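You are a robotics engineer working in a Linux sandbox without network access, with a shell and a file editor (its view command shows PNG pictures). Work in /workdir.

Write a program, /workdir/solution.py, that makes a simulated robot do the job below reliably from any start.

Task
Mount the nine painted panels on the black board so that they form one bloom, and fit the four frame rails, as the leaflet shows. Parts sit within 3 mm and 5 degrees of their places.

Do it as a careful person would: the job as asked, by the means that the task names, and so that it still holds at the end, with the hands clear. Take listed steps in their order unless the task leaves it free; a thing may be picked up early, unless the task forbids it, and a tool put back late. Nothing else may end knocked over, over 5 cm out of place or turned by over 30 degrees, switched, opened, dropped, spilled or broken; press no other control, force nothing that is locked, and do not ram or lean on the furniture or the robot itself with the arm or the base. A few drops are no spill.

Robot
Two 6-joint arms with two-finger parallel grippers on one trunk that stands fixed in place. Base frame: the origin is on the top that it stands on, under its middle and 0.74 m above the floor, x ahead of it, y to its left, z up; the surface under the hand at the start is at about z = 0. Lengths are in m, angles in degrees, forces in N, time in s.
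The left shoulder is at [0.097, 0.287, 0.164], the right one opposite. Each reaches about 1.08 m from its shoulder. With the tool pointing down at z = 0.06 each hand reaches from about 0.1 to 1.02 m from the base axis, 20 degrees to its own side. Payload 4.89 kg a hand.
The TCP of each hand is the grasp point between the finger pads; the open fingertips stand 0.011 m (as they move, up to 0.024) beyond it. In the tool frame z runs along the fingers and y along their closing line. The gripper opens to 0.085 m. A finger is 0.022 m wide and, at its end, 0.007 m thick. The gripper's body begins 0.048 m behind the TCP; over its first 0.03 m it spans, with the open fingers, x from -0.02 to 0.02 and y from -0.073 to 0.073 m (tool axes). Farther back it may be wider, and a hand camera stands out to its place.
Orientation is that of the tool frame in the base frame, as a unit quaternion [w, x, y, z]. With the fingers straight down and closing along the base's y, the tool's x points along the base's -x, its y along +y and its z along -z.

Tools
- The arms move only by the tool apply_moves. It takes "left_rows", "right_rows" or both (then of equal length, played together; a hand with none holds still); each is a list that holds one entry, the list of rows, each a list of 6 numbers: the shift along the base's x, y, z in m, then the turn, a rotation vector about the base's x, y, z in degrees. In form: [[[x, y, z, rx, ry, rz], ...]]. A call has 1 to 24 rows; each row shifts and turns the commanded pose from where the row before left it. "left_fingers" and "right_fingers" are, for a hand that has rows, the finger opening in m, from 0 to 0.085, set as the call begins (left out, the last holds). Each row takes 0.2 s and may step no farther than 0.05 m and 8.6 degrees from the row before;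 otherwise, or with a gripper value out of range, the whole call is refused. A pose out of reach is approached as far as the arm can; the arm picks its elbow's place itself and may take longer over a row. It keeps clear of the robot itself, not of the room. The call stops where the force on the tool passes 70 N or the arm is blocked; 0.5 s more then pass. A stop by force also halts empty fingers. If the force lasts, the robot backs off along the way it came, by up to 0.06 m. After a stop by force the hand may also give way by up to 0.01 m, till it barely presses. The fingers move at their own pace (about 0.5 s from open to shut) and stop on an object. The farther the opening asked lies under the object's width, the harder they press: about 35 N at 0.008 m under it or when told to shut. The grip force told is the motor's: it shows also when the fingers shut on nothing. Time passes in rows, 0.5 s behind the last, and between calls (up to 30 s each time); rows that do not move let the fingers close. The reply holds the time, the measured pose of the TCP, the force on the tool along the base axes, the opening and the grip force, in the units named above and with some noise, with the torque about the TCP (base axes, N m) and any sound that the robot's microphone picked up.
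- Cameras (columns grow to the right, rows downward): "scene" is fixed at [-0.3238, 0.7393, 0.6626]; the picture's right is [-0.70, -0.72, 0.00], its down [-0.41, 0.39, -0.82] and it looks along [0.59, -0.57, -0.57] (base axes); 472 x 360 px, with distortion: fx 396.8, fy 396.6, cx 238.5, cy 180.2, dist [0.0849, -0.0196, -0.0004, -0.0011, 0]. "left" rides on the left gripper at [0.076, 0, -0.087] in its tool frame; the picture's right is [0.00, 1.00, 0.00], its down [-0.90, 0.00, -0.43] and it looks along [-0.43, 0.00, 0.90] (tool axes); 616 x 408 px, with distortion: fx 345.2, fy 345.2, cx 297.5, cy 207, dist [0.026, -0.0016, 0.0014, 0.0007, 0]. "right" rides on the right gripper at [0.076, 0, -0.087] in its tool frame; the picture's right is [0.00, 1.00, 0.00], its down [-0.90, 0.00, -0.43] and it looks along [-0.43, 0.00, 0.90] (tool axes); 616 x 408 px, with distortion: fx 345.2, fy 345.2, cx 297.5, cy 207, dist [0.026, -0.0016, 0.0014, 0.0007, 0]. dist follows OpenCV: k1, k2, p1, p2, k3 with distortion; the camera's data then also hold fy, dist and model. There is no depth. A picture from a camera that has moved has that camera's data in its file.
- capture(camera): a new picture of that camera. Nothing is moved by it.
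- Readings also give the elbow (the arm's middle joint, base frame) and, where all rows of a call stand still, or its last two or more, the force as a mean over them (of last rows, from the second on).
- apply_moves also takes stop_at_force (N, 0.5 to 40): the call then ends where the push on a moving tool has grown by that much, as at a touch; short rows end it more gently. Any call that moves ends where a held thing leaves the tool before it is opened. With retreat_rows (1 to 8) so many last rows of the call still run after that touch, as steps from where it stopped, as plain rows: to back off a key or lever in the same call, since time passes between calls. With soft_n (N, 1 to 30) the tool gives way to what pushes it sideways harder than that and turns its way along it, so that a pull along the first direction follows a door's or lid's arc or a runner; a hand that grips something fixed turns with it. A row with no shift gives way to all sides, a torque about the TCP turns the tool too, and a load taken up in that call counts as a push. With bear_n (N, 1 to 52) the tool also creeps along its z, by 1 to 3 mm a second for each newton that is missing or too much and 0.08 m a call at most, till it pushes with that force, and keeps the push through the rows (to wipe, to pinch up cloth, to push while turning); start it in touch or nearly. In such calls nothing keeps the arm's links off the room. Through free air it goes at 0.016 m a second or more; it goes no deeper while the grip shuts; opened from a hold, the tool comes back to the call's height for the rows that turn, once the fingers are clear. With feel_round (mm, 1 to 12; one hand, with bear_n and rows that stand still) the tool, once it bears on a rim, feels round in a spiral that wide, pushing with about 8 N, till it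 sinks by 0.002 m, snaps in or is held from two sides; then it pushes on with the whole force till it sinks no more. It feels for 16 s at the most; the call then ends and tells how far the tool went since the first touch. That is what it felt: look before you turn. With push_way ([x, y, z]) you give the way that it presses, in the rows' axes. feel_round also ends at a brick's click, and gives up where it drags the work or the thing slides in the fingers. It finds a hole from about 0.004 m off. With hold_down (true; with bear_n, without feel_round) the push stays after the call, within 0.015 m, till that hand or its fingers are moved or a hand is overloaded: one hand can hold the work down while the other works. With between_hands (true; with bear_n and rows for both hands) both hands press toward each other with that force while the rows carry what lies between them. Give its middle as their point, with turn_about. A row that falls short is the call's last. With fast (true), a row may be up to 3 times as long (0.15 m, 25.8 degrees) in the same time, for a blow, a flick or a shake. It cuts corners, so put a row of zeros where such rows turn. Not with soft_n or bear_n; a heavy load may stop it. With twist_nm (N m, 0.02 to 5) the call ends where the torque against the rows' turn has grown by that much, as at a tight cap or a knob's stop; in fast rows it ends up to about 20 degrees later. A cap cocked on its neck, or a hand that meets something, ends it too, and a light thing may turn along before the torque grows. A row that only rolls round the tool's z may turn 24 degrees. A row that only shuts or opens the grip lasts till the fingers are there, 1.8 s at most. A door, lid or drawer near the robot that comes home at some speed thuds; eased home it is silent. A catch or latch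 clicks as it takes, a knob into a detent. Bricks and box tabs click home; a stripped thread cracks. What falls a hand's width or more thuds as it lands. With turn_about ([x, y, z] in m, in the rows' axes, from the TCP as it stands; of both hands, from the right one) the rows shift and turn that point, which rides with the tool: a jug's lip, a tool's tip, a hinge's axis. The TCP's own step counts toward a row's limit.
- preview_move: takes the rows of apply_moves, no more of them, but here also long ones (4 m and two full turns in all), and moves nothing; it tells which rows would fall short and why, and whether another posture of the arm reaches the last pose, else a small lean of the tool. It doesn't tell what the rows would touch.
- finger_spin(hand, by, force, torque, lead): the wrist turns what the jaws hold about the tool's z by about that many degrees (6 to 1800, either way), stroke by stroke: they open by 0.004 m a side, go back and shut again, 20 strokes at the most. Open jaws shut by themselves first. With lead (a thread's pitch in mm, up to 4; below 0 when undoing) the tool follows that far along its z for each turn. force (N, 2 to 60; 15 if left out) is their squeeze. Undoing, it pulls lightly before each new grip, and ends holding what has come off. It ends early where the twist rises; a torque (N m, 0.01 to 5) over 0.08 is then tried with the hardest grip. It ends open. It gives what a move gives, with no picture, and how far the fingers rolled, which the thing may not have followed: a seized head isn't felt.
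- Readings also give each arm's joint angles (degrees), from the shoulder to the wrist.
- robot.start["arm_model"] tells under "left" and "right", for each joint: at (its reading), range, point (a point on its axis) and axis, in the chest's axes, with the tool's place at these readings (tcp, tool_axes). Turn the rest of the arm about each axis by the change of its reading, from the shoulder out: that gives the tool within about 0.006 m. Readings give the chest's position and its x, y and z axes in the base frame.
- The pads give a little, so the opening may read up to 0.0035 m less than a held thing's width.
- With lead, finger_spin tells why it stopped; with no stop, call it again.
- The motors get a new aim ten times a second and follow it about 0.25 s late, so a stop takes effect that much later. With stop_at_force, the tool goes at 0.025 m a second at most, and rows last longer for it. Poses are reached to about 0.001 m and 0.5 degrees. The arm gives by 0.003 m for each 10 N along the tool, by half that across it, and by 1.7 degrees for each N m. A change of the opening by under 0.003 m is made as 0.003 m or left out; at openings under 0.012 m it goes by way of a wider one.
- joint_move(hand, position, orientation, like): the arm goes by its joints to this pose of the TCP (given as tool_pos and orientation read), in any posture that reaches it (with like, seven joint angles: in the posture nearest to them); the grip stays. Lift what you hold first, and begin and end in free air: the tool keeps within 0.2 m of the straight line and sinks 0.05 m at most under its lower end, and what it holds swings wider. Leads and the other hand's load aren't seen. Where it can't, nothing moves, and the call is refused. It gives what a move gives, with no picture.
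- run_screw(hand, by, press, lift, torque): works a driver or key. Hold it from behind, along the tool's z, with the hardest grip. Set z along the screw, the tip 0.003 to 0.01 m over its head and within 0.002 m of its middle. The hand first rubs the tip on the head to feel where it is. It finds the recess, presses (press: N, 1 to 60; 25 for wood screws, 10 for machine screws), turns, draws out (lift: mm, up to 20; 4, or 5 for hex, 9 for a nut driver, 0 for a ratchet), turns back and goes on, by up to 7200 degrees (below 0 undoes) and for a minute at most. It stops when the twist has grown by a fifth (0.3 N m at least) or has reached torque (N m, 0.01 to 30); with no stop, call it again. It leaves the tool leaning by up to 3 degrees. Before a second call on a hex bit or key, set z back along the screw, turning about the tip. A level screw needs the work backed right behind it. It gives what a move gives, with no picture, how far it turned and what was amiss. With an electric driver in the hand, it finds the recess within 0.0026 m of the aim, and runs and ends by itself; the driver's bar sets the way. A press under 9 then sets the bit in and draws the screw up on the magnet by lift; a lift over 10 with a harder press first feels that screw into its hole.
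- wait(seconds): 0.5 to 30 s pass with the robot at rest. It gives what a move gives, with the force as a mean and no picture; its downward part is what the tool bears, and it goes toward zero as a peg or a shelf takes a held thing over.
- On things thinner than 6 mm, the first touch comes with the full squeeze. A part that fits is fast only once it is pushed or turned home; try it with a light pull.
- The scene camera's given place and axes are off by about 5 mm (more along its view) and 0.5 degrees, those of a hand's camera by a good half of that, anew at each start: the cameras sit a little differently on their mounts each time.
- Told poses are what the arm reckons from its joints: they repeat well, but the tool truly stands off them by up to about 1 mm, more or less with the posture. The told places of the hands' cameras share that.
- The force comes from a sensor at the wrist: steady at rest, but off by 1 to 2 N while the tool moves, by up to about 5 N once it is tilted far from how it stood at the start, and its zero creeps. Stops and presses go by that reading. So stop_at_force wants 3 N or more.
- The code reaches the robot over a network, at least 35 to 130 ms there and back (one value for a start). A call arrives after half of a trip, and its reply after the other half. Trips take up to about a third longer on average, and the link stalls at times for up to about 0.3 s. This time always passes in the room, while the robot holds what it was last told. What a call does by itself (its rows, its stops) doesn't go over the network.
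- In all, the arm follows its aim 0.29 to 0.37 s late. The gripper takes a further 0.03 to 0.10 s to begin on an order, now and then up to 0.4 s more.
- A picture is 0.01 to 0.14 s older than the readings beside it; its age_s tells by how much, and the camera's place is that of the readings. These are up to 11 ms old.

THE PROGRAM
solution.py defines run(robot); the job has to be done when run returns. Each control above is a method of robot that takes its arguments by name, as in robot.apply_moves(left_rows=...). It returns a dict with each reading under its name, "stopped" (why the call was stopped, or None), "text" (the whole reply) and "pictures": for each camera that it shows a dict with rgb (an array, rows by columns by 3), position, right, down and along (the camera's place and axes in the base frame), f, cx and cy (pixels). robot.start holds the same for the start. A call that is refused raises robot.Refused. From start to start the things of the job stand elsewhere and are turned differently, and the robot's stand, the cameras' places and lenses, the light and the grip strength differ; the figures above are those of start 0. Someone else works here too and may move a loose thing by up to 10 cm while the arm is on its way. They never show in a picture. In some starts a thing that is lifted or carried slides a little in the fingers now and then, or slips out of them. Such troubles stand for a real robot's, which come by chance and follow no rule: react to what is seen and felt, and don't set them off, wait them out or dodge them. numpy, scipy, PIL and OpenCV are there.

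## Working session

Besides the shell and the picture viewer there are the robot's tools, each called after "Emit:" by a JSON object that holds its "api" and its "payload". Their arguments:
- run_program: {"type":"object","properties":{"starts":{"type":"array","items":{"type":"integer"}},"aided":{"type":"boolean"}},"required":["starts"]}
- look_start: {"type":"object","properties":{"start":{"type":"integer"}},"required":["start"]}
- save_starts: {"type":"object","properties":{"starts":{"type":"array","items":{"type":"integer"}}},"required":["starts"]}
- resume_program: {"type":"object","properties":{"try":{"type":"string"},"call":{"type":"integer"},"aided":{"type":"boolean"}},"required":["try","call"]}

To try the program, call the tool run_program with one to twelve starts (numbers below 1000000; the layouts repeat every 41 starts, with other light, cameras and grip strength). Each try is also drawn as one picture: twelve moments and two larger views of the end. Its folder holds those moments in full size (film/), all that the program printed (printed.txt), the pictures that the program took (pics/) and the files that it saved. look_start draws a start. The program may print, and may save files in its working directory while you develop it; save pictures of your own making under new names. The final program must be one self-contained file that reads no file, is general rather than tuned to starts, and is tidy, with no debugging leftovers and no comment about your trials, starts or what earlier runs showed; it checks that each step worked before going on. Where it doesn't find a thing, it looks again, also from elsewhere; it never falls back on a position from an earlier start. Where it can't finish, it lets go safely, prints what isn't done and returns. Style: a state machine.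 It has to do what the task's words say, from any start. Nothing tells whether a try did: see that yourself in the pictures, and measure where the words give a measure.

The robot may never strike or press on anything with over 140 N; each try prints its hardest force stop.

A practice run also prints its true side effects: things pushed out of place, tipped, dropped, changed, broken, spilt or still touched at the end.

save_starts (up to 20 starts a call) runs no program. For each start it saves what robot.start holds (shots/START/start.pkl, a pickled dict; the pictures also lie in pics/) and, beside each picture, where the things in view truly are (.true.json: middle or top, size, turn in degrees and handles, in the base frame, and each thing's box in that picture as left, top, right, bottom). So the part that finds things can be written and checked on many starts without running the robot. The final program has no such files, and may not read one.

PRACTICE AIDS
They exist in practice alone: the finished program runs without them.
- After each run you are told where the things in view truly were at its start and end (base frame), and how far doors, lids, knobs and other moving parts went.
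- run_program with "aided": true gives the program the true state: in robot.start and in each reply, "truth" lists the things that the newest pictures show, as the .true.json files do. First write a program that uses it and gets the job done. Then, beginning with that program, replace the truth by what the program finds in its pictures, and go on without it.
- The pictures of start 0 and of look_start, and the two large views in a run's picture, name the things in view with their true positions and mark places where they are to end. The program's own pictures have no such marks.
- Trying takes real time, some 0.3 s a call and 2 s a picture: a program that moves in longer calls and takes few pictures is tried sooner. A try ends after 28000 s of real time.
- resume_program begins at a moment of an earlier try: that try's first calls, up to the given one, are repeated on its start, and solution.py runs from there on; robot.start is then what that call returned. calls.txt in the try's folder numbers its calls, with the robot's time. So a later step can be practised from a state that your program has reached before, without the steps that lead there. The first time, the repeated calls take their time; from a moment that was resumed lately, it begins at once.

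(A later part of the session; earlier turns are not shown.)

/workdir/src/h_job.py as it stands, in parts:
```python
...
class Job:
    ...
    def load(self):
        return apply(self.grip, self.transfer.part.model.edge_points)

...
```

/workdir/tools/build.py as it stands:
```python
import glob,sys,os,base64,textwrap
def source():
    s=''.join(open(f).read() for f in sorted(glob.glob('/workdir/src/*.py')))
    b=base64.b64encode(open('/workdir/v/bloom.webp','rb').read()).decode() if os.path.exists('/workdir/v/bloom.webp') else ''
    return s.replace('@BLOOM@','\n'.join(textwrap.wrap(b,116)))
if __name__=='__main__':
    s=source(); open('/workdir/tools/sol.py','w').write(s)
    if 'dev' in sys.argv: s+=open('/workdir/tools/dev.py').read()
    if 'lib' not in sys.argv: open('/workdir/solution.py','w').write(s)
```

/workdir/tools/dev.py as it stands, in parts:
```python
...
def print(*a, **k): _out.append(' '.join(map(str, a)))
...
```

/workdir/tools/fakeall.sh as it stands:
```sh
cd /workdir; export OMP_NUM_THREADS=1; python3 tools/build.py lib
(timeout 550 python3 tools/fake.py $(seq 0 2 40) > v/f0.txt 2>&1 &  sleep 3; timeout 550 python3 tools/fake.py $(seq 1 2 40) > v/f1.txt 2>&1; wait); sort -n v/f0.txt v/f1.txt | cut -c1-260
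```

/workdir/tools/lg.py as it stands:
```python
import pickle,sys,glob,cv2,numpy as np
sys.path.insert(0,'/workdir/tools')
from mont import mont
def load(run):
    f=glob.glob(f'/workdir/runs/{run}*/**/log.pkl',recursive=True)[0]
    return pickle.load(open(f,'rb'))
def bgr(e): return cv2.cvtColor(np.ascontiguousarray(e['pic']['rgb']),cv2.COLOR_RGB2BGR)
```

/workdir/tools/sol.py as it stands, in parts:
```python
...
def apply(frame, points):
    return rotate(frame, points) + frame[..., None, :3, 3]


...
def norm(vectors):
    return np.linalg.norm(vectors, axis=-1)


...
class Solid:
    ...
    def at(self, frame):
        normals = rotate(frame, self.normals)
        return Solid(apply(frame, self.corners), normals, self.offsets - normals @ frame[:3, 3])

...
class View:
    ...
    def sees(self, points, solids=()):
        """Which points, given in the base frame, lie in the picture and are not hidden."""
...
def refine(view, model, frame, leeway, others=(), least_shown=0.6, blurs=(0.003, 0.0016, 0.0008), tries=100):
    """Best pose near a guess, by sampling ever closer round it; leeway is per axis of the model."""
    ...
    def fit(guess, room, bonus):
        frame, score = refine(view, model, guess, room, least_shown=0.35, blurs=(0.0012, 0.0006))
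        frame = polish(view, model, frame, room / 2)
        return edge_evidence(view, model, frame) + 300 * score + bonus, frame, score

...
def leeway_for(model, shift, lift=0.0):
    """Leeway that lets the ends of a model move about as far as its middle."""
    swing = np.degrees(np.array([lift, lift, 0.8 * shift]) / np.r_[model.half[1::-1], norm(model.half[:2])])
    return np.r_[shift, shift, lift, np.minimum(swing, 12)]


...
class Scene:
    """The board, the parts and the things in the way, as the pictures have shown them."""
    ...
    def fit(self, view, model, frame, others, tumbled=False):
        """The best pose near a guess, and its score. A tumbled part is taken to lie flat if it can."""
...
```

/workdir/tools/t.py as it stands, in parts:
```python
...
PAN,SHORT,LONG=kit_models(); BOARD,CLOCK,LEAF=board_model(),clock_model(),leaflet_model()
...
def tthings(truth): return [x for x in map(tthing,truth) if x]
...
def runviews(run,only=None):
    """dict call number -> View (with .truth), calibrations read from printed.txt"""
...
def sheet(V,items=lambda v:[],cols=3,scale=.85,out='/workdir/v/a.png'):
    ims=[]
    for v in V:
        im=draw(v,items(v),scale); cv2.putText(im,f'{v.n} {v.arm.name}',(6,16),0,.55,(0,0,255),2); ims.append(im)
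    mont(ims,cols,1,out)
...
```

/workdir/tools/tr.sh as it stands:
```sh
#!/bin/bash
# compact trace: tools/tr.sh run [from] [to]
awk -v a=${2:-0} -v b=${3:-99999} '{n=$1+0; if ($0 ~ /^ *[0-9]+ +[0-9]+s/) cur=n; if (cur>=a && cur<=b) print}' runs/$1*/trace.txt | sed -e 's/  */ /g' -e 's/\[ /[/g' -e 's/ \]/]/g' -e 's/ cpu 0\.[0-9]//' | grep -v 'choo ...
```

```bash
cd /workdir && time bash tools/fakeall.sh; python3 tools/build.py dev
```

```text
0 [0.282 0.08 ] 7s rows 1413 L3 L1 L9 L7 L4 L6t10 L8 L2t20 L5t30o12 Rs Rso18 Rl Rl []
1 [0.332 0.43 ] 14s rows 1444 calr5 L9t30~ L3 L7t10 L9t10 L1 L4 L6 L8t10 L2 L5 Lst10 Ls Ll Llt30o12 []
2 [ 0.332 -0.07 ] 10s rows 1448 R1 L7 L9 L3 L6 L4t20 L8 L2t50o18 L5t10 Rs Rst10 Rl Rlo6 []
3 [0.332 0.08 ] 8s rows 1544 L7 R9 L3 L1 L4 L6 L2 L8t10 L5 Rs Rs Rl Llo18 []
4 [0.332 0.03 ] 8s rows 1354 L7 L1 L9t10 L3 R4 L8t10 L2 L6 L5 Rs Rst10 Rl Rlt10o6 []
5 [0.332 0.03 ] 6s rows 1320 L1 L3 L9 L7 L4t10 L6 L2t40 L8 L5 Rs Rs Rl Ll []
6 [0.332 0.03 ] 7s rows 1570 L7t20 R1t20 L9 L3 L8 L2 R4 L6 L5 Rs Rs Rl Rl []
7 [0.332 0.03 ] 7s rows 1415 L1 L9 L3 L7 L8t10 L4 L6 L2t20 L5t10 Rs Rs Rl Ll []
8 [0.332 0.53 ] 12s rows 1435 L1 L7 L9t10 L3 L2t30 L6t20 L4 L8t10 L5 Ls Ls Ll Llo35 []
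9 [0.332 0.03 ] 10s rows 1349 L7 L1 L9 L3 L4 L6t10 L2t40o18 L8 R5t10 Rs Rs Rl Rl []
10 [0.332 0.13 ] 9s rows 1628 L1 L9 L3 L7 R4 L8 L6t30 L2 L5 Ls Rs Ll Llo25 []
11 [ 0.332 -0.07 ] 6s rows 1515 R9 L3 L7 L1t40o6 L4 R6 L2t10 L8 L5 Rs Rs Ll Rlt10 []
12 [ 0.332 -0.07 ] 5s rows 1382 L1 L7 R9 L3 L8 L2t10 L4 L6 L5t20 Ls Rs Rl Rl []
13 [0.332 0.13 ] 6s rows 1456 L9t10 L1 L7 L3t10 L4t20 L8 L6t20 L2 L5 Rs Lst10 Ll Rl []
14 [0.332 0.03 ] 5s rows 1398 L7t10 L1 L3 L9 L4 L6 L2t40o6 L8 L5 Rs Rst10 Rl Rl []
15 [0.332 0.08 ] 9s rows 1484 L1 L7 L3t50o35 L9t10 L4 L2t30 L8 L6 L5 Rs Ls Rl Rl []
16 [0.282 0.03 ] 6s rows 1377 L9t10 L1 L3 L7 L4t10 L8t20 L2t30o18 L6 L5 Rs Rs Ll Rlo18 []
17 [0.332 0.43 ] 8s rows 1473 calr5 L1 L7t10 L3 L9t10 L2 L6 L4 L8t10 L5t20~ L5 Ls Ls Ll Llt30 []
18 [ 0.332 -0.07 ] 5s rows 1410 L1 R9 L7 L3 L8 L2 L4t40 L6 L5t10 Rs Rst10 Ll Rl []
19 [ 0.332 -0.07 ] 7s rows 1672 L7 R1 R9 R3 R8 L4 L2 L6t10 L5 Rs Rs Ll Rlt20o18 []
20 [ 0.332 -0.07 ] 6s rows 1522 R3 L7 R9 L1 L4 L2t10 L8 L6t30 L5 Rs Rs Ll Rlt10 []
21 [ 0.332 -0.07 ] 6s rows 1504 L7 L3 L1t10 L9t10 L4 R6 L8 R2 R5 Ls Rs Rl Rlt10 []
22 [0.332 0.03 ] 6s rows 1363 L7 L1 L9t10 L3t30 L4 L8 L2 L6t10 L5 Rs Rs Rl Rl []
23 [ 0.332 -0.07 ] 6s rows 1412 L7 L9 L3 L1 R6 L8 L4 L2t20 L5 Rs Rs Rl Rl []
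24 [ 0.332 -0.07 ] 25s rows 1598 L7 R1 R9 L3t10 L4 L2 R6 L8 L5 Rs Rst20o50 Ll Rlt10 []
25 [0.332 0.03 ] 6s rows 1370 L7 L1 L9 L3 L8 L6 L4 L2t10 R5 Rs Rs Rl Rl []
26 [0.332 0.03 ] 5s rows 1369 L7t10 L1 L3 L9 L4 L6 L2t30 L8 L5t20 Rs Rst20 Rl Rl []
27 [ 0.332 -0.02 ] 5s rows 1549 R1 L9 L7 L3 L8 L2 L4t40 L6 L5 Rs Rs Ll Rlt10 []
28 [ 0.332 -0.07 ] 6s rows 1479 L1 L7 R3 L9t30 L8 L2 L4 L6 L5 Rs Rst10 Rlt10 Rl []
29 [0.282 0.13 ] 9s rows 1445 L7 L3 L1t10 L9 L8t40o12~ L8 L6t10 L4 L2 L5t30 Ls Ls Ll Rl []
30 [ 0.332 -0.07 ] 6s rows 1697 R7 L1 R3 L9 L8 L4t20 L2 R6 L5 Ls Rst10 Ll Rlo18 []
31 [ 0.332 -0.07 ] 6s rows 1626 R7 R1 L3 L9 L2 L4 R8 L6 R5 Rs Rst10 Ll Rlt10 []
32 [ 0.282 -0.02 ] 7s rows 1550 L1 L7 L3 L9 L6 L8 L4t10 L2t30 L5 Rs Ls Rl Rlo25 []
33 [0.332 0.53 ] 5s rows 1504 L1 L7 L9t10 L3t10 L4 L6 L8t10 L2 L5 Lst10 Ls Ll Llt20 []
34 [ 0.332 -0.02 ] 6s rows 1496 L9 L3 L1t10 L7t40 L6 R4 L8 L2t20 L5 Rs Rs Rl Rl []
35 [ 0.332 -0.02 ] 5s rows 1457 L7 L1t40o12 L9 L3t10 R2t10 L4 L8 L6 L5 Rs Rs Rl Rl []
36 [0.332 0.03 ] 5s rows 1446 L1 L3 L9t10 L7 L4 L2 R8 L6t10 L5 Rs Rs Rl Ll []
37 [ 0.282 -0.07 ] 13s rows 1668 R1 L3 L7 L9 L4 L2t10 R6 L8t40o12~ L8 L5 Ls Ls Rlt10 Rlo12 []
38 [0.332 0.03 ] 5s rows 1286 L1t10 L7 L3t30 L9 L4 L2 L8 L6 L5 Rs Rs Rl Rl []
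39 [ 0.282 -0.02 ] 5s rows 1333 L1 L9 L7 L3t40o6 L4 L2t10 L6 L8 L5 Rs Rs Rl Rl []
40 [ 0.332 -0.07 ] 8s rows 1487 L7 R3 L9 L1t10 L8 L4 L6 L2 R5 Rs Rst10 Rlt10 Rlo35 []
real	2m44.440s
user	5m7.596s
sys	0m4.159s
```

Emit:
{"api": "run_program", "payload": {"starts": [24,21,8,32,40,1], "aided": true}}

```text
start 24: the program ran to its end; ended at 777 s after 468 calls; force stops 0; side effects: none; picture: runs/020_start24/film.png
truly, at the start (base frame, m): painted panel middle [0.139, -0.021, 0.009], turned -73.0 degrees; painted panel middle [0.419, 0.204, 0.009], turned 179.0 degrees; painted panel middle [0.524, 0.2, 0.009], turned -49.0 degrees; painted panel middle [0.428, 0.103, 0.009], turned -116.0 degrees; painted panel middle [0.366, 0.304, 0.009], turned 43.0 degrees; painted panel middle [0.095, 0.202, 0.009], turned 78.0 degrees; painted panel middle [0.208, 0.138, 0.009], turned 56.0 degrees; painted panel middle [0.599, 0.3, 0.009], turned 144.0 degrees; painted panel middle [0.352, 0.135, 0.009], turned 54.0 degrees; short frame rail middle [0.339, -0.45, 0.011], turned -177.0 degrees; long frame rail middle [0.304, -0.287, 0.011], turned 11.0 degrees; short frame rail middle [0.308, -0.354, 0.011], turned 1.0 degrees; long frame rail middle [0.332, -0.395, 0.011], turned 0.0 degrees; framing leaflet middle [0.589, -0.064, 0.133], turned -87.0 degrees; poured clock face middle [0.337, -0.53, 0.034], turned -70.0 degrees; drying puck middle [0.337, -0.53, 0.015], turned -90.0 degrees
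truly, at the end (base frame, m): painted panel middle [0.387, -0.005, 0.018], turned -92.0 degrees; painted panel middle [0.387, -0.066, 0.018], turned -90.0 degrees; painted panel middle [0.387, -0.13, 0.018], turned -90.0 degrees; painted panel middle [0.326, -0.006, 0.018], turned -90.0 degrees; painted panel middle [0.326, -0.065, 0.018], turned -90.0 degrees; painted panel middle [0.326, -0.131, 0.018], turned -90.0 degrees; painted panel middle [0.271, -0.005, 0.018], turned -89.0 degrees; painted panel middle [0.271, -0.066, 0.018], turned -90.0 degrees; painted panel middle [0.271, -0.13, 0.018], turned -90.0 degrees; short frame rail middle [0.331, 0.034, 0.02], turned 180.0 degrees; long frame rail middle [0.233, -0.071, 0.02], turned 90.0 degrees; short frame rail middle [0.331, -0.176, 0.02], turned 0.0 degrees; long frame rail middle [0.43, -0.071, 0.02], turned -90.0 degrees; back board middle [0.331, -0.071, 0.016], turned -90.0 degrees; framing leaflet middle [0.59, -0.068, 0.133], turned -87.0 degrees
468 calls 776.6 s; misses 2 presses 0 | All panels and rails are seated.

start 21: the program ran to its end; ended at 662 s after 435 calls; force stops 0; side effects: none; picture: runs/020_start21/film.png
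truly, at the start (base frame, m): painted panel middle [0.308, 0.391, 0.009], turned 1.0 degrees; painted panel middle [0.077, 0.224, 0.009], turned -122.0 degrees; painted panel middle [0.377, 0.174, 0.009], turned -50.0 degrees; painted panel middle [0.25, 0.164, 0.009], turned 0.0 degrees; painted panel middle [0.135, -0.095, 0.009], turned 57.0 degrees; painted panel middle [0.112, 0.083, 0.009], turned -17.0 degrees; painted panel middle [0.368, 0.246, 0.009], turned -169.0 degrees; painted panel middle [0.506, 0.263, 0.009], turned 171.0 degrees; painted panel middle [0.273, 0.306, 0.009], turned 178.0 degrees; short frame rail middle [0.295, -0.246, 0.011], turned 7.0 degrees; long frame rail middle [0.349, -0.307, 0.011], turned 2.0 degrees; short frame rail middle [0.48, -0.103, 0.011], turned 84.0 degrees; long frame rail middle [0.35, -0.372, 0.011], turned 175.0 degrees; framing leaflet middle [0.654, -0.181, 0.133], turned -90.0 degrees
truly, at the end (base frame, m): painted panel middle [0.388, -0.005, 0.018], turned -90.0 degrees; painted panel middle [0.388, -0.066, 0.018], turned -90.0 degrees; painted panel middle [0.388, -0.131, 0.018], turned -90.0 degrees; painted panel middle [0.328, -0.006, 0.018], turned -90.0 degrees; painted panel middle [0.328, -0.066, 0.018], turned -90.0 degrees; painted panel middle [0.327, -0.13, 0.018], turned -90.0 degrees; painted panel middle [0.272, -0.006, 0.018], turned -88.0 degrees; painted panel middle [0.272, -0.066, 0.018], turned -90.0 degrees; painted panel middle [0.272, -0.13, 0.018], turned -90.0 degrees; short frame rail middle [0.332, -0.176, 0.02], turned 0.0 degrees; long frame rail middle [0.431, -0.071, 0.02], turned 90.0 degrees; short frame rail middle [0.333, 0.035, 0.02], turned 0.0 degrees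; long frame rail middle [0.234, -0.071, 0.02], turned 90.0 degrees; back board middle [0.333, -0.071, 0.016], turned -90.0 degrees; framing leaflet middle [0.654, -0.181, 0.133], turned -90.0 degrees
435 calls 662.0 s; misses 0 presses 0 | All panels and rails are seated.

start 8: the program ran to its end; ended at 957 s after 607 calls; force stops 0; side effects: none; picture: runs/020_start8/film.png
truly, at the start (base frame, m): painted panel middle [0.322, 0.789, 0.009], turned -98.0 degrees; painted panel middle [0.163, 0.562, 0.009], turned 11.0 degrees; painted panel middle [0.367, 0.906, 0.009], turned -113.0 degrees; painted panel middle [0.386, 0.982, 0.009], turned -122.0 degrees; painted panel middle [0.141, 0.773, 0.009], turned 58.0 degrees; painted panel middle [0.585, 0.761, 0.009], turned -6.0 degrees; painted panel middle [0.45, 0.722, 0.009], turned -25.0 degrees; painted panel middle [0.137, 0.935, 0.009], turned 87.0 degrees; painted panel middle [0.131, 0.688, 0.009], turned 40.0 degrees; short frame rail middle [0.29, 0.358, 0.011], turned 2.0 degrees; long frame rail middle [0.325, 0.314, 0.011], turned 1.0 degrees; short frame rail middle [0.405, 0.239, 0.011], turned 14.0 degrees; long frame rail middle [0.414, 0.137, 0.011], turned -179.0 degrees; poured clock face middle [0.337, 0.07, 0.034], turned -70.0 degrees; clock leaflet middle [0.646, -0.15, 0.133], turned -90.0 degrees; clock case middle [0.357, -0.15, 0.021], turned -90.0 degrees
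truly, at the end (base frame, m): painted panel middle [0.388, 0.594, 0.018], turned -90.0 degrees; painted panel middle [0.388, 0.534, 0.018], turned -90.0 degrees; painted panel middle [0.388, 0.469, 0.018], turned -90.0 degrees; painted panel middle [0.328, 0.594, 0.018], turned -90.0 degrees; painted panel middle [0.328, 0.534, 0.018], turned -90.0 degrees; painted panel middle [0.327, 0.469, 0.018], turned -90.0 degrees; painted panel middle [0.272, 0.594, 0.018], turned -91.0 degrees; painted panel middle [0.272, 0.534, 0.018], turned -90.0 degrees; painted panel middle [0.272, 0.469, 0.018], turned -90.0 degrees; short frame rail middle [0.333, 0.424, 0.02], turned 0.0 degrees; long frame rail middle [0.234, 0.529, 0.02], turned 90.0 degrees; short frame rail middle [0.332, 0.634, 0.02], turned 0.0 degrees; long frame rail middle [0.431, 0.529, 0.02], turned -90.0 degrees; back board middle [0.333, 0.529, 0.016], turned -90.0 degrees; peg board middle [0.283, -0.38, 0.01], turned -90.0 degrees; framing leaflet middle [0.665, 0.439, 0.133], turned -87.0 degrees
607 calls 956.5 s; misses 1 presses 0 | lift: the left arm did not get through: stopped in row 4 (left hand): the held thing left  / seek: long rail is nowhere to be seen / carry: the left arm did not get through: stopped in row 10 (left hand): the held thing lef / lift: the left arm did not get through: stopped in row 5 (left hand): the held thing left  / All panels and rails are seated.

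start 32: the program ran to its end; ended at 909 s after 559 calls; force stops 0; side effects: none; picture: runs/020_start32/film.png
truly, at the start (base frame, m): painted panel middle [0.221, 0.171, 0.009], turned 92.0 degrees; painted panel middle [0.215, 0.427, 0.009], turned -84.0 degrees; painted panel middle [0.296, 0.269, 0.009], turned -16.0 degrees; painted panel middle [0.307, 0.407, 0.009], turned 143.0 degrees; painted panel middle [0.534, 0.218, 0.009], turned 162.0 degrees; painted panel middle [0.106, 0.091, 0.009], turned 16.0 degrees; painted panel middle [0.313, 0.193, 0.009], turned 6.0 degrees; painted panel middle [0.013, 0.135, 0.009], turned 137.0 degrees; painted panel middle [0.403, 0.232, 0.009], turned 80.0 degrees; short frame rail middle [0.287, -0.206, 0.011], turned -10.0 degrees; long frame rail middle [0.087, -0.072, 0.011], turned -83.0 degrees; short frame rail middle [0.262, -0.317, 0.011], turned 4.0 degrees; long frame rail middle [0.297, -0.399, 0.011], turned -174.0 degrees; framing leaflet middle [0.576, -0.074, 0.133], turned -76.0 degrees; back board middle [0.282, -0.02, 0.016], turned -90.0 degrees
truly, at the end (base frame, m): painted panel middle [0.338, 0.045, 0.018], turned -90.0 degrees; painted panel middle [0.338, -0.015, 0.018], turned -90.0 degrees; painted panel middle [0.339, -0.081, 0.018], turned -90.0 degrees; painted panel middle [0.277, 0.044, 0.018], turned -90.0 degrees; painted panel middle [0.277, -0.016, 0.018], turned -90.0 degrees; painted panel middle [0.278, -0.08, 0.018], turned -90.0 degrees; painted panel middle [0.222, 0.044, 0.018], turned -90.0 degrees; painted panel middle [0.222, -0.016, 0.018], turned -90.0 degrees; painted panel middle [0.222, -0.081, 0.018], turned -91.0 degrees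; short frame rail middle [0.283, -0.125, 0.02], turned 0.0 degrees; long frame rail middle [0.184, -0.02, 0.02], turned -90.0 degrees; short frame rail middle [0.283, 0.085, 0.02], turned 0.0 degrees; long frame rail middle [0.381, -0.021, 0.02], turned -90.0 degrees; back board middle [0.283, -0.02, 0.016], turned -90.0 degrees; framing leaflet middle [0.576, -0.074, 0.133], turned -76.0 degrees
559 calls 909.0 s; misses 3 presses 0 | long rail doesn't sit in its seat / All panels and rails are seated.

start 40: the program ran to its end; ended at 818 s after 475 calls; force stops 0; side effects: none; picture: runs/020_start40/film.png
truly, at the start (base frame, m): painted panel middle [0.29, 0.349, 0.009], turned 31.0 degrees; painted panel middle [0.377, 0.358, 0.009], turned 46.0 degrees; painted panel middle [0.475, 0.089, 0.009], turned 164.0 degrees; painted panel middle [0.113, -0.044, 0.009], turned 170.0 degrees; painted panel middle [0.218, 0.178, 0.009], turned -129.0 degrees; painted panel middle [0.273, 0.097, 0.009], turned -171.0 degrees; painted panel middle [0.163, 0.087, 0.009], turned -40.0 degrees; painted panel middle [0.308, 0.206, 0.009], turned 59.0 degrees; short frame rail middle [0.33, -0.239, 0.011], turned 10.0 degrees; long frame rail middle [0.301, -0.307, 0.011], turned -1.0 degrees; short frame rail middle [0.336, -0.369, 0.011], turned 5.0 degrees; long frame rail middle [0.452, -0.447, 0.011], turned -173.0 degrees; framing leaflet middle [0.682, -0.005, 0.133], turned -90.0 degrees; clock leaflet middle [0.646, -0.75, 0.133], turned -90.0 degrees; back board middle [0.332, -0.07, 0.016], turned -90.0 degrees; poured clock face middle [0.337, -0.53, 0.034], turned -70.0 degrees
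truly, at the end (base frame, m): painted panel middle [0.387, -0.005, 0.018], turned -91.0 degrees; painted panel middle [0.387, -0.065, 0.018], turned -90.0 degrees; painted panel middle [0.387, -0.13, 0.018], turned -90.0 degrees; painted panel middle [0.326, -0.005, 0.018], turned -90.0 degrees; painted panel middle [0.326, -0.065, 0.018], turned -90.0 degrees; painted panel middle [0.326, -0.13, 0.018], turned -90.0 degrees; painted panel middle [0.271, -0.005, 0.018], turned -89.0 degrees; painted panel middle [0.271, -0.065, 0.018], turned -90.0 degrees; painted panel middle [0.271, -0.131, 0.018], turned -88.0 degrees; short frame rail middle [0.332, -0.176, 0.02], turned 0.0 degrees; long frame rail middle [0.233, -0.071, 0.02], turned -90.0 degrees; short frame rail middle [0.331, 0.035, 0.02], turned 0.0 degrees; long frame rail middle [0.43, -0.07, 0.02], turned -90.0 degrees; back board middle [0.332, -0.07, 0.016], turned -90.0 degrees
475 calls 818.0 s; misses 0 presses 0 | All panels and rails are seated.

start 1: the program ran to its end; ended at 887 s after 529 calls; force stops 0; side effects: none; picture: runs/020_start1/film.png
truly, at the start (base frame, m): painted panel middle [0.489, 0.815, 0.009], turned 11.0 degrees; painted panel middle [0.159, 0.746, 0.009], turned -135.0 degrees; painted panel middle [0.282, 0.6, 0.009], turned -144.0 degrees; painted panel middle [0.405, 0.619, 0.009], turned -176.0 degrees; painted panel middle [0.5, 0.439, 0.009], turned -98.0 degrees; painted panel middle [0.352, 0.709, 0.009], turned 73.0 degrees; painted panel middle [0.502, 0.628, 0.009], turned 34.0 degrees; painted panel middle [0.335, 0.806, 0.009], turned -4.0 degrees; painted panel middle [0.151, 0.539, 0.009], turned -125.0 degrees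; short frame rail middle [0.339, 0.269, 0.011], turned 178.0 degrees; long frame rail middle [0.382, 0.215, 0.011], turned 6.0 degrees; short frame rail middle [0.451, 0.154, 0.011], turned 2.0 degrees; long frame rail middle [0.266, 0.071, 0.011], turned -10.0 degrees; poured clock face middle [0.337, -0.03, 0.034], turned -70.0 degrees; drying puck middle [0.337, -0.03, 0.015], turned -90.0 degrees; back board middle [0.332, 0.43, 0.016], turned -90.0 degrees
truly, at the end (base frame, m): painted panel middle [0.389, 0.496, 0.018], turned -90.0 degrees; painted panel middle [0.389, 0.435, 0.018], turned -90.0 degrees; painted panel middle [0.388, 0.371, 0.018], turned -90.0 degrees; painted panel middle [0.327, 0.496, 0.018], turned -90.0 degrees; painted panel middle [0.328, 0.435, 0.018], turned -90.0 degrees; painted panel middle [0.327, 0.37, 0.018], turned -90.0 degrees; painted panel middle [0.273, 0.495, 0.018], turned -90.0 degrees; painted panel middle [0.272, 0.435, 0.018], turned -90.0 degrees; painted panel middle [0.272, 0.371, 0.018], turned -89.0 degrees; short frame rail middle [0.332, 0.325, 0.02], turned -180.0 degrees; long frame rail middle [0.431, 0.43, 0.02], turned 90.0 degrees; short frame rail middle [0.333, 0.536, 0.02], turned 0.0 degrees; long frame rail middle [0.266, 0.071, 0.011], turned -10.0 degrees; back board middle [0.333, 0.431, 0.016], turned -90.0 degrees; clock movement middle [0.421, -0.414, 0.027], turned -8.0 degrees; peg board middle [0.283, -0.48, 0.01], turned -90.0 degrees
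529 calls 887.4 s; misses 0 presses 0 | Not done: near long rail
```

```bash
cd /workdir && tools/tr.sh 020_start1 380; echo; tools/tr.sh 020_start24 300
```

```text
 381 636s cpu 2.2 verify>choose right short rail err [-0.4 0.4 0.5] -0.0 tilt 0.1/0 | off [-0.5 0.6 0.5] [-0. 0.1 180.] max 0.8 0.5
 388 636s plan>approach left short rail at [0.451 0.154 0.011] w 0.018 tilt 0 cost 1.4 open 0.040 out 0.000 rel 0.0055 SEAT
 388 647s cpu 1.9 approach>grasp err [-0.1 0. 0.3] 0.5 tilt 0.0/0
 395 655s grasp>lift w 0.0179 F [-0.2 0. -0.6]
 401 665s align>insert slid [0.3 -0.3 0.4] [-0. 0. 0.] rel 0.0055 err [-0.1 0.2 -0.2] 0.0 tilt 0.1/0
 405 667s insert>check_entry dz 5.6 calls 1 F [-0.3 -0.6 -0.8]
 406 668s check_entry>release slid [0. 0. -0.5] [-0.1 -0.1 -0.] rel 0.0055 | off [0.1 0.3 6.] [0. -0.1 0.1] max 0.5 6.2 err [-0.7 0.2 0.] 0.1 tilt 0.1/0
 413 678s cpu 1.3 verify>choose left short rail err [-1. 0. 0.] -0.1 tilt 0.2/0 | off [-0.2 1.2 0.] [0.1 -0.1 -0.1] max 1.4 0.3
 415 678s plan>approach left long rail at [0.382 0.216 0.011] w 0.018 tilt 0 cost 1.4 open 0.040 out 0.000 rel 0.0055 SEAT
 415 684s cpu 1.8 approach>grasp err [-0.3 0.4 0.1] -0.2 tilt 0.0/0
 421 691s grasp>lift w 0.0179 F [-0.1 -0.8 0.]
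 427 702s align>insert slid [0.2 -0.2 -0.1] [0.1 0.2 -0.1] rel 0.0055 err [-0.7 -0.8 0.2] -0.2 tilt 0.2/0
 431 705s insert>check_entry dz 5.2 calls 1 F [-1.5 -0.4 -0.1]
 432 706s check_entry>release slid [-0.1 0.1 0.4] [-0.1 -0. -0.] rel 0.0055 | off [0.1 0.3 4.5] [-0.1 -0.1 0.1] max 0.3 4.7 err [-0.8 0.1 -0.5] 0.0 tilt 0.1/0
 438 714s cpu 1.3 verify>choose far long rail err [-0.1 -0.1 0.3] 0.1 tilt 0.4/0 | off [0.8 0. 0.3] [-0. 0.4 0.2] max 1.2 0.5
 440 714s choose>seek near long rail try 0
 440 720s cpu 1.6 seek>choose missing 
 444 720s cpu 4.9 plan>approach left long rail at [0.266 0.071 0.011] w 0.018 tilt 30 cost 5.4 open 0.040 out 0.012 rel 0.003 SEAT
 444 735s approach>choose err [-0.6 0.7 0.] -0.0 tilt 0.0/0
 451 735s choose>seek near long rail try 1
 451 741s cpu 1.7 seek>choose missing 
 455 741s cpu 5.0 plan>approach left long rail at [0.266 0.072 0.011] w 0.018 tilt 30 cost 5.4 open 0.040 out 0.012 rel 0.003 SEAT
 455 754s approach>choose err [-0.8 0.7 -0.] -0.0 tilt 0.0/0
 461 754s choose>seek near long rail try 2
 461 764s cpu 1.6 seek>choose missing 
 466 764s cpu 5.0 plan>approach left long rail at [0.266 0.071 0.011] w 0.018 tilt 30 cost 5.4 open 0.040 out 0.012 rel 0.003 SEAT
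 466 782s approach>choose err [-0.3 0.6 -0.] 0.0 tilt 0.0/0
 474 782s choose>seek near long rail try 3
 474 788s cpu 1.7 seek>choose missing 
 478 788s cpu 4.8 plan>approach left long rail at [0.266 0.071 0.011] w 0.018 tilt 30 cost 5.4 open 0.040 out 0.012 rel 0.003 SEAT
 478 800s approach>choose err [-0.3 0.4 -0.] -0.1 tilt 0.0/0
 484 800s choose>seek near long rail try 4
 484 809s cpu 1.6 seek>choose missing 
 489 809s cpu 4.9 plan>approach left long rail at [0.266 0.072 0.011] w 0.018 tilt 30 cost 5.4 open 0.040 out 0.012 rel 0.003 SEAT
 489 824s approach>choose err [-0.7 0.2 -0.] -0.0 tilt 0.0/0
 496 824s choose>seek near long rail try 5
 496 831s cpu 1.6 seek>choose missing 
 500 831s cpu 4.6 plan>approach left long rail at [0.266 0.072 0.011] w 0.018 tilt 30 cost 5.4 open 0.040 out 0.012 rel 0.003 SEAT
 500 843s approach>choose err [-0.3 0.7 -0.] -0.0 tilt 0.0/0
 506 843s choose>seek near long rail try 6
 506 849s cpu 1.6 seek>choose missing 
 510 849s cpu 4.8 plan>approach left long rail at [0.266 0.072 0.011] w 0.018 tilt 30 cost 5.4 open 0.040 out 0.012 rel 0.003 SEAT
 510 862s approach>choose err [-0.5 0.4 -0.] -0.1 tilt 0.0/0
 516 862s choose>seek near long rail try 7
 516 868s cpu 1.6 seek>choose missing 
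 520 868s cpu 4.7 plan>approach left long rail at [0.266 0.071 0.011] w 0.018 tilt 30 cost 5.4 open 0.040 out 0.012 rel 0.003 SEAT
 520 880s approach>choose err [0. 0.2 -0.] -0.1 tilt 0.0/0
 526 880s choose>finish near long rail try 8
 526 887s finish>None 
Not done: near long rail

 302 477s insert>work_in dz 6.7 calls 1 F [-0.5 0.6 3.4]
 303 480s work_in>check_entry dz 0.6 calls 1 F [-0.1 -0.4 0.6]
 304 481s check_entry>release slid [0.1 -0. 0.1] [0. -0.7 0.] rel 0.0055 | off [0.1 0.8 0.7] [-0.1 -1.4 0.1] max 0.9 1.4 err [0.1 -0.3 -1.3] 0.1 tilt 1.4/1
 309 492s verify>choose panel 5 err [0.2 -0.5 0.2] 0.4 tilt 0.6/0 | off [-0.8 0.6 0.2] [-0.3 -0.5 -0.6] max 1.5 0.6
 311 492s plan>approach right short rail at [0.307 -0.353 0.011] w 0.018 tilt 0 cost 3.0 open 0.032 out 0.000 rel 0.0 SEAT
 311 503s approach>grasp err [-1.4 0.3 -0.1] 0.3 tilt 0.0/0
 319 508s grasp>lift w 0.0180 F [-0.4 -0.5 0.6]
 325 517s align>insert slid [-0.4 -0.2 -0.1] [-0. 0.3 0.2] rel 0.0 err [-0.6 -0.3 0.4] 0.4 tilt 0.6/0
 329 518s insert>work_in dz 20.3 calls 1 F [-0.1 -0.2 0.1]
 330 537s work_in>check_entry dz -1.0 calls 1 F [-5.1 18.1 8.1]
 331 538s check_entry>release slid [-0.4 1.4 -0.7] [0.3 0.6 1.1] rel 0.0 | off [1.8 -1. -0.8] [0.7 0.1 0.3] max 2.5 -0.5 err [-0.2 -0.1 -0.8] 0.3 tilt 0.7/1
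 338 555s verify>choose right short rail err [-1.5 1.1 -0.4] 0.3 tilt 0.5/0 | off [0.5 0.2 -0.4] [-0.5 0. 0.3] max 1.0 -0.3
 344 555s cpu 1.0 plan>approach right short rail at [0.338 -0.447 0.011] w 0.018 tilt 0 cost 2.5 open 0.040 out 0.018 rel 0.0055 SEAT
 344 563s approach>grasp err [-0.6 0.8 -0.] -0.2 tilt 0.0/0
 350 569s grasp>lift w 0.0180 F [0.3 -0.5 0.2]
 359 587s align>insert slid [-0.4 0.2 0.2] [-0.1 0.2 -0.2] rel 0.0055 err [-1. 0.7 -1.2] 0.0 tilt 0.5/1
 363 589s insert>check_entry dz 4.9 calls 1 F [0.5 -0.2 0.]
 364 590s check_entry>release slid [-0.1 -0. 0.] [0. 0.1 -0.1] rel 0.0055 | off [0.6 -0.7 5.3] [-0.2 0.3 0.1] max 1.1 5.9 err [-0.7 0.2 -0.7] 0.2 tilt 0.3/0
 370 610s cpu 1.1 verify>choose left short rail err [-1.5 -0.1 -0.5] 0.5 tilt 0.2/0 | off [-0.3 0.1 -0.5] [0.2 0.1 0.5] max 1.1 -0.3
 380 610s plan>approach left long rail at [0.302 -0.286 0.011] w 0.018 tilt 0 cost 1.4 open 0.040 out 0.000 rel 0.0055 SEAT
 380 633s approach>grasp err [0.1 -0.5 -0.1] 0.0 tilt 0.0/0
 390 639s grasp>lift w 0.0180 F [1.1 -0.9 0.8]
 396 649s align>insert slid [-0.2 0.6 1.2] [-0. -0.1 0.1] rel 0.0055 err [0.1 -0.1 -1.8] -0.4 tilt 0.3/1
 400 652s insert>work_in dz 5.8 calls 1 F [2.4 -0.2 0.4]
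 401 657s work_in>check_entry dz -1.5 calls 1 F [2.7 1. 0.9]
 402 658s check_entry>release slid [0.6 0.6 2.7] [0. 1.9 -0.4] rel 0.0055 | off [-0.7 1.4 -3.9] [1.8 -0.2 0.2] max 2.0 -0.3 err [0.3 0.3 -3.9] 0.2 tilt 1.8/0
 409 668s verify>choose near long rail err [0.1 -0. 0.2] -0.3 tilt 0.4/0 | off [0.1 1.1 0.2] [0.2 -0.4 -0.3] max 1.4 0.6
 411 668s plan>approach right long rail at [0.332 -0.395 0.011] w 0.018 tilt 10 cost 2.4 open 0.040 out 0.000 rel 0.003 SEAT
 411 681s approach>grasp err [-0.8 0.2 -0.1] 0.1 tilt 0.0/0
 420 687s grasp>lift w 0.0180 F [0.6 -0.3 0.2]
 426 698s align>insert slid [0. -0.1 1.] [-0.1 -0.4 0.3] rel 0.003 err [-0.7 0.4 -1.] 0.2 tilt 0.3/1
 430 701s insert>work_in dz 4.2 calls 1 F [1.3 -0.7 3.9]
 431 718s work_in>check_entry dz 0.7 calls 1 F [9.8 -3.7 7.4]
 432 723s check_entry>align slid [0.7 0.2 -4.5] [0.2 -5.6 -0.1] rel 0.003 | off [1.7 0.6 3.1] [-2.5 -0.7 1.4] max 4.6 8.3 err [-1.4 0.6 -2.9] 0.4 tilt 2.6/3
 436 727s align>insert slid [0.1 -0.1 -0.7] [-0.1 -0.3 0.1] rel 0.003 err [-0.8 0.8 -2.2] 0.2 tilt 2.9/3
 440 730s insert>work_in dz 5.6 calls 1 F [-0.9 1.7 3.8]
 441 737s work_in>check_entry dz 1.3 calls 1 F [0.9 -0.1 -0.1]
 442 741s check_entry>align slid [0.9 -0.1 -3.6] [-0. -3.5 0.1] rel 0.003 | off [1. -1. 4.9] [-3.5 0.2 0.] max 2.1 11.8 err [-1.1 1. -1.1] 0.1 tilt 3.5/3
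 445 745s align>insert slid [-0.3 -0.1 0.3] [0. 0.6 0.1] rel 0.003 err [-1.3 -0.2 -1.2] 0.1 tilt 2.9/3
 449 747s insert>work_in dz 9.7 calls 1 F [0.1 -0.1 0.9]
 450 755s work_in>check_entry dz -1.3 calls 1 F [0.7 0. 1.5]
 451 756s check_entry>release slid [0.1 0.2 0.1] [0. -0.4 -0.2] rel 0.003 | off [-0. -0. -1.7] [-0.1 0.1 -0.1] max 0.4 -1.5 err [-1.1 1. -1.7] -0.1 tilt 0.1/0
 457 773s verify>choose far long rail err [-0.9 0.3 -0.1] 0.2 tilt 0.1/0 | off [0.2 -0.7 -0.1] [-0.2 -0. -179.9] max 0.8 -0.1
 464 773s choose>inspect far long rail try 1
 464 777s cpu 1.5 inspect>finish 
 468 777s finish>None 
All panels and rails are seated.
```

```bash
cd /workdir/tools && cat > x.py <<'EOF'
from t import *
V=runviews('020_start1',range(440,461))
V=list(V.values())
sheet(V,lambda v:[(m,f) for m,f in tthings(v.truth or []) if 'rail' in m.name or m.name=='clock face'],cols=2,scale=1.3)
for v in V:
    TT=tthings(v.truth); f=[f for m,f in TT if m is LONG and f[1,3]<.2][0]
    others=[s.at(g) for m,g in TT if g is not f for s in m.solids]
    print(v.n,v.sees(apply(f,LONG.skin_points),others).mean(), refine(v,LONG,f,leeway_for(LONG,.003),others)[1])
    S=Scene([v.arm])
    for m in S.rail_models:
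        fr,sc=S.fit(v,m,f,others); print('  ',m.name,sc,(fr[:3,3]-f[:3,3])*1000)
EOF
python3 x.py
```

```text
440 0.0 0.0
   short rail 0.0 [-59.06  10.45   0.  ]
   long rail 0.0 [-59.074  10.405   0.   ]
444 0.925 0.8574466437624515
   short rail 0.5062300489796326 [-12.673   2.774   0.   ]
   long rail 0.7247132086338774 [ 0.066  0.291 -0.   ]
451 0.9625 0.8640978468385256
   short rail 0.8384217164114439 [ 3.698  0.021 -0.   ]
   long rail 0.8109689780451288 [-0.592  0.783 -0.   ]
455 0.925 0.8680646502809679
   short rail 0.5060067191844957 [-10.956   2.549  -0.   ]
   long rail 0.7770536156726096 [-0.149  0.69  -0.   ]
```

View /workdir/v/a.png

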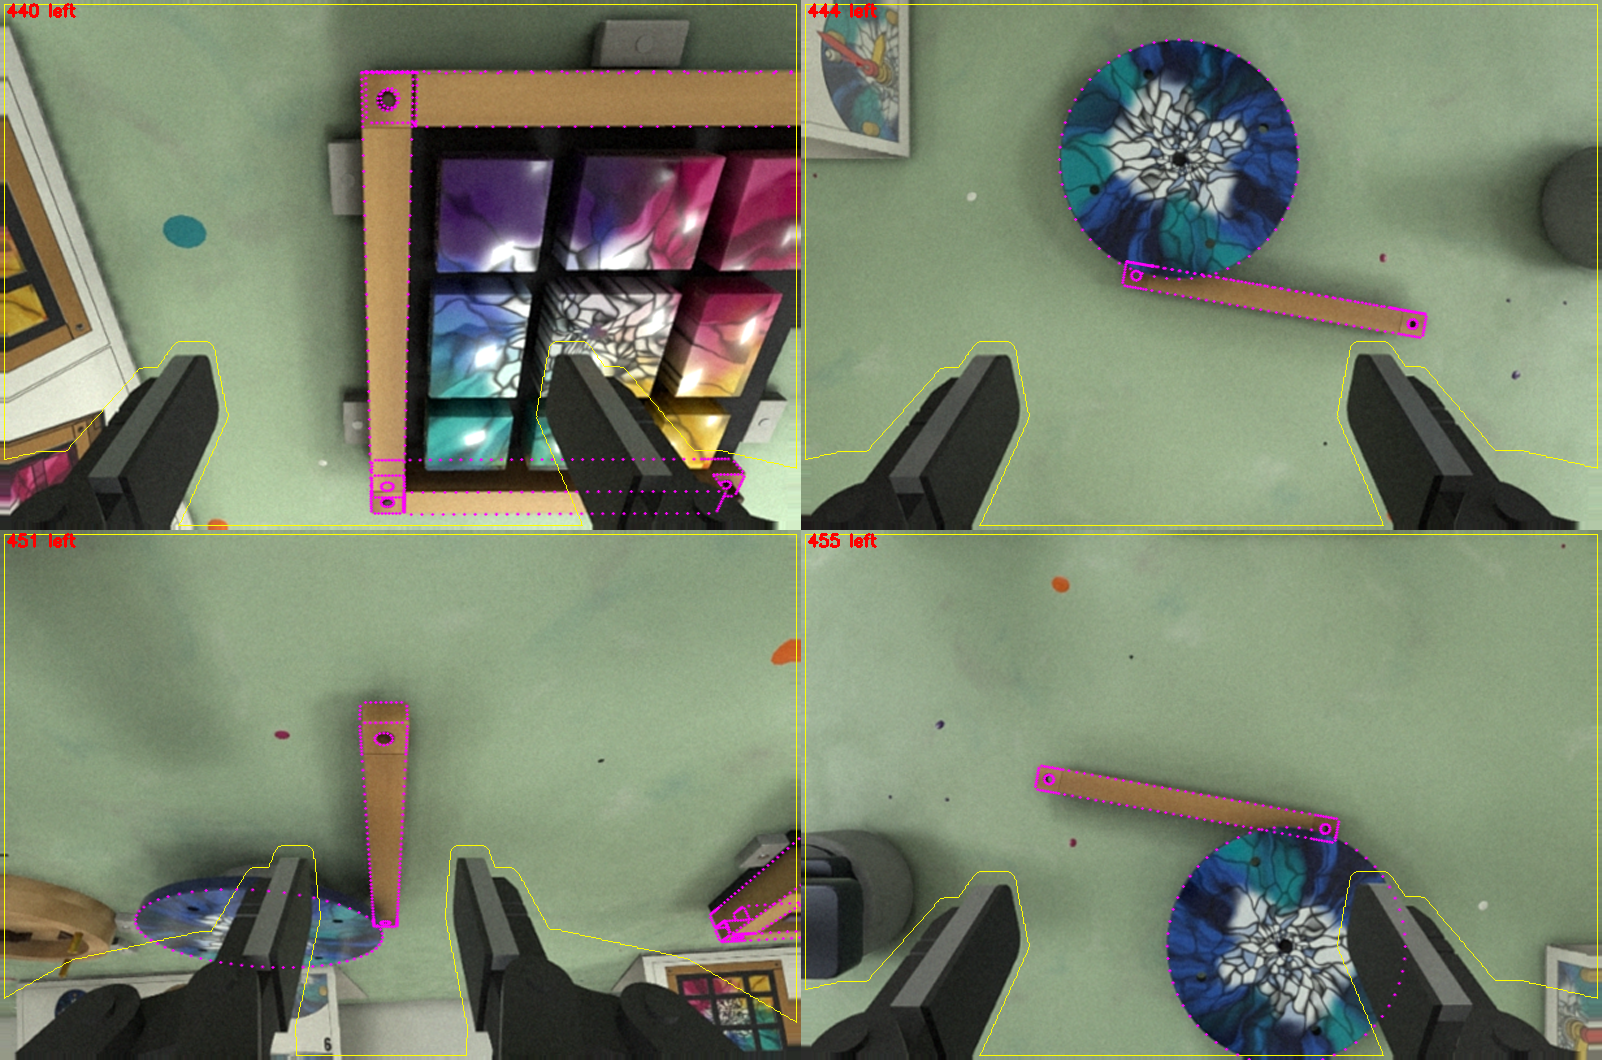

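```bash
cd /workdir/tools && cat > moved.py <<'EOF'
# when did fixtures move (from the truth in captures)
import sys,pickle,glob,numpy as np
for d in sorted(glob.glob(f'/workdir/runs/{sys.argv[1]}*')):
    st,log=pickle.load(open(d+'/log.pkl','rb')); last={}
    for i,(n,kw,e) in enumerate([('start',{},st)]+log):
        if n not in('start','capture'): continue
        for t in e.get('truth') or []:
            k=t['name']
            if 'panel' in k or 'rail' in k or 'centre' not in t: continue
            if sum(u['name']==k for u in e['truth'])>1: continue
            c=np.array(t['centre'])
            if k in last and np.linalg.norm(c-last[k][1])>float(sys.argv[2] if len(sys.argv)>2 else .0012): print(d[-12:],k,'between',last[k][0],i,((c-last[k][1])*1000).round(1))
            last[k]=(i,c)
EOF
python3 moved.py 020; python3 moved.py 018; python3 moved.py 015; cd ..; tools/tr.sh 020_start24 0 300 | grep -v "grasp>\|verify\|check_entry>rel"
```

```text
s/020_start1 back board between 192 198 [-1. -2.  0.]
s/020_start1 back board between 271 277 [-2.  1.  0.]
/020_start21 back board between 332 338 [-1.  1.  0.]
/020_start21 back board between 388 394 [ 0. -2.  0.]
/020_start21 back board between 420 426 [2. 0. 0.]
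/020_start24 framing leaflet between 158 166 [ 1. -4.  0.]
/020_start24 back board between 327 333 [ 1. -2.  0.]
/020_start24 back board between 366 372 [-1.  1.  0.]
/020_start24 back board between 438 444 [ 1. -1.  0.]
/020_start32 back board between 470 476 [ 1. -1.  0.]
/020_start32 back board between 536 543 [1. 1. 0.]
/020_start40 back board between 210 216 [-1. -1.  0.]
/020_start40 back board between 259 265 [1. 2. 0.]
/020_start40 back board between 342 348 [ 0. -2.  0.]
/020_start40 back board between 348 354 [0. 2. 0.]
/020_start40 back board between 446 452 [1. 1. 0.]
s/020_start8 back board between 219 225 [-1. -2.  0.]
s/020_start8 back board between 312 318 [2. 1. 0.]
s/020_start8 back board between 365 370 [-1.  1.  0.]
s/020_start8 back board between 401 407 [ 1. -1.  0.]
/018_start15 back board between 328 334 [ 0. -2.  0.]
/018_start24 back board between 292 298 [1. 1. 0.]
/018_start37 back board between 373 379 [ 0. -2.  0.]
/018_start37 back board between 401 407 [0. 2. 0.]
s/018_start4 back board between 489 495 [ 0. -2.  0.]
s/018_start4 back board between 495 502 [0. 2. 0.]
s/018_start4 back board between 514 520 [ 0. -2.  0.]
s/015_start4 back board between 406 412 [-1.  1.  0.]
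 2 16s cpu 6.1 find_board>calibrate missing clock face,panel 1,short rail,short rail,long rail,long rail leaflet [array([-0.5, -4.9])]
 10 107s cpu19.8 calibrate>survey missing clock face,short rail,short rail,long rail,long rail
 left [-1.978 -3.559 3.383] [-0.424 0.054 -0.138] [331.963 -70.098 0.] [0. 0. 0.005]
 right [1.714 -1.712 -0.738] [-0.134 0.157 -0.385] [330.895 -70.129 0.] [0. 0. 0.058]
 66 119s cpu 3.1 survey>choose missing 
 70 119s plan>approach left panel 7 at [0.209 0.138 0.009] w 0.033 tilt 0 cost 0.0 open 0.055 out 0.000 rel 0.0 SEAT
 70 131s approach>grasp err [0.3 0.1 -0.1] -0.5 tilt 0.0/0
 85 153s align>insert slid [-0.8 0.3 1.4] [-0.1 0.2 0.1] rel 0.0 err [-0.1 0.8 -1.4] -0.2 tilt 0.2/0
 89 155s insert>check_entry dz -1.3 calls 1 F [-0.2 0.3 -0.2]
 97 163s plan>approach right panel 1 at [0.139 -0.021 0.009] w 0.043 tilt 0 cost 0.0 open 0.065 out 0.000 rel 0.0 SEAT
 97 178s approach>grasp err [-0.6 -1.1 -0.2] 0.5 tilt 0.0/0
 112 192s align>insert slid [-1.9 -0.3 1.3] [0. 0.5 -0.2] rel 0.0 err [-1.1 0.6 -1.7] -0.8 tilt 0.9/1
 116 194s insert>check_entry dz -1.5 calls 1 F [0.6 0.1 1.1]
 124 201s plan>approach right panel 9 at [0.351 0.136 0.009] w 0.048 tilt 0 cost 0.0 open 0.070 out 0.000 rel 0.0 SEAT
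 124 206s approach>grasp err [-1.5 0.1 -0.3] -0.5 tilt 0.0/0
 138 227s align>insert slid [-1.2 0.6 0.9] [0.2 0.8 -0.2] rel 0.0 err [0.1 0. -1.2] 0.9 tilt 0.6/1
 142 228s insert>check_entry dz -0.4 calls 1 F [1.9 -1. 1.3]
 150 236s plan>approach left panel 3 at [0.523 0.206 0.009] w 0.048 tilt 0 cost 0.0 open 0.070 out 0.000 rel 0.0 SEAT
 150 246s approach>grasp err [-0.5 -0.7 -0.2] -0.3 tilt 0.0/0
 164 263s align>insert slid [-1.1 0.3 1.3] [0.1 1. -0.1] rel 0.0 err [-0.1 0.1 -1.7] 0.1 tilt 1.0/0
 168 265s insert>check_entry dz -1.0 calls 1 F [0. -0.4 1.6]
 176 272s plan>approach left panel 4 at [0.426 0.103 0.009] w 0.038 tilt 0 cost 0.0 open 0.060 out 0.000 rel 0.0 SEAT
 176 277s approach>grasp err [-0.6 0.3 -0.2] -0.0 tilt 0.0/0
 188 291s align>insert slid [-0.4 -0. 0.4] [-0. 0.5 -0.1] rel 0.0 err [-0.2 -0.1 -0.4] -0.1 tilt 0.5/0
 192 292s insert>work_in dz -0.4 calls 1 F [-0.1 -0.1 3.4]
 193 299s work_in>check_entry dz -0.7 calls 1 F [0.9 -2.4 1.]
 201 306s plan>approach left panel 2 at [0.419 0.204 0.009] w 0.043 tilt 0 cost 0.0 open 0.065 out 0.000 rel 0.0 SEAT
 201 310s approach>grasp err [-0.2 0. -0.3] 0.1 tilt 0.0/0
 213 327s align>insert slid [-0.6 -0.1 0.5] [0. -0.1 0.1] rel 0.0 err [0.2 0.2 -1.] -0.1 tilt 0.3/0
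 217 328s insert>work_in dz -0.6 calls 1 F [-0.1 -0.3 4.4]
 218 334s work_in>check_entry dz -0.7 calls 1 F [0.8 -2.1 0.9]
 226 341s plan>approach right panel 6 at [0.095 0.202 0.009] w 0.048 tilt 0 cost 0.0 open 0.070 out 0.000 rel 0.0 SEAT
 226 364s approach>grasp err [-0.5 -0.4 -0.4] -0.0 tilt 0.0/0
 243 385s align>insert slid [-0.1 0.4 0.2] [0.1 0.5 -0.1] rel 0.0 err [-0. 0.1 -0.8] -0.1 tilt 0.4/1
 247 386s insert>work_in dz -0.4 calls 1 F [-0.1 -0.3 4.9]
 248 398s work_in>check_entry dz -0.6 calls 1 F [1.1 0.3 0.9]
 256 405s plan>approach left panel 8 at [0.598 0.3 0.009] w 0.033 tilt 0 cost 0.0 open 0.055 out 0.000 rel 0.0 SEAT
 256 420s approach>grasp err [-0.7 -0.3 -0.2] 0.4 tilt 0.0/0
 272 438s align>insert slid [-0.8 0.4 0.6] [-0. -0.4 0.2] rel 0.0 err [0.4 0.5 -0.9] -0.1 tilt 0.6/0
 276 440s insert>work_in dz 6.8 calls 1 F [-0.1 0.7 1.3]
 277 444s work_in>check_entry dz -0.7 calls 1 F [0.7 -0.1 1.]
 285 451s plan>approach left panel 5 at [0.365 0.303 0.009] w 0.058 tilt 0 cost 0.6 open 0.080 out 0.000 rel 0.0055 SEAT
 285 456s approach>grasp err [-0.1 -0.2 -0.3] 0.2 tilt 0.0/0
 298 475s align>insert slid [-0.3 0.3 0.5] [-0. 0.1 0.2] rel 0.0055 err [0.4 0.1 -0.6] 0.2 tilt 0.4/0
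```

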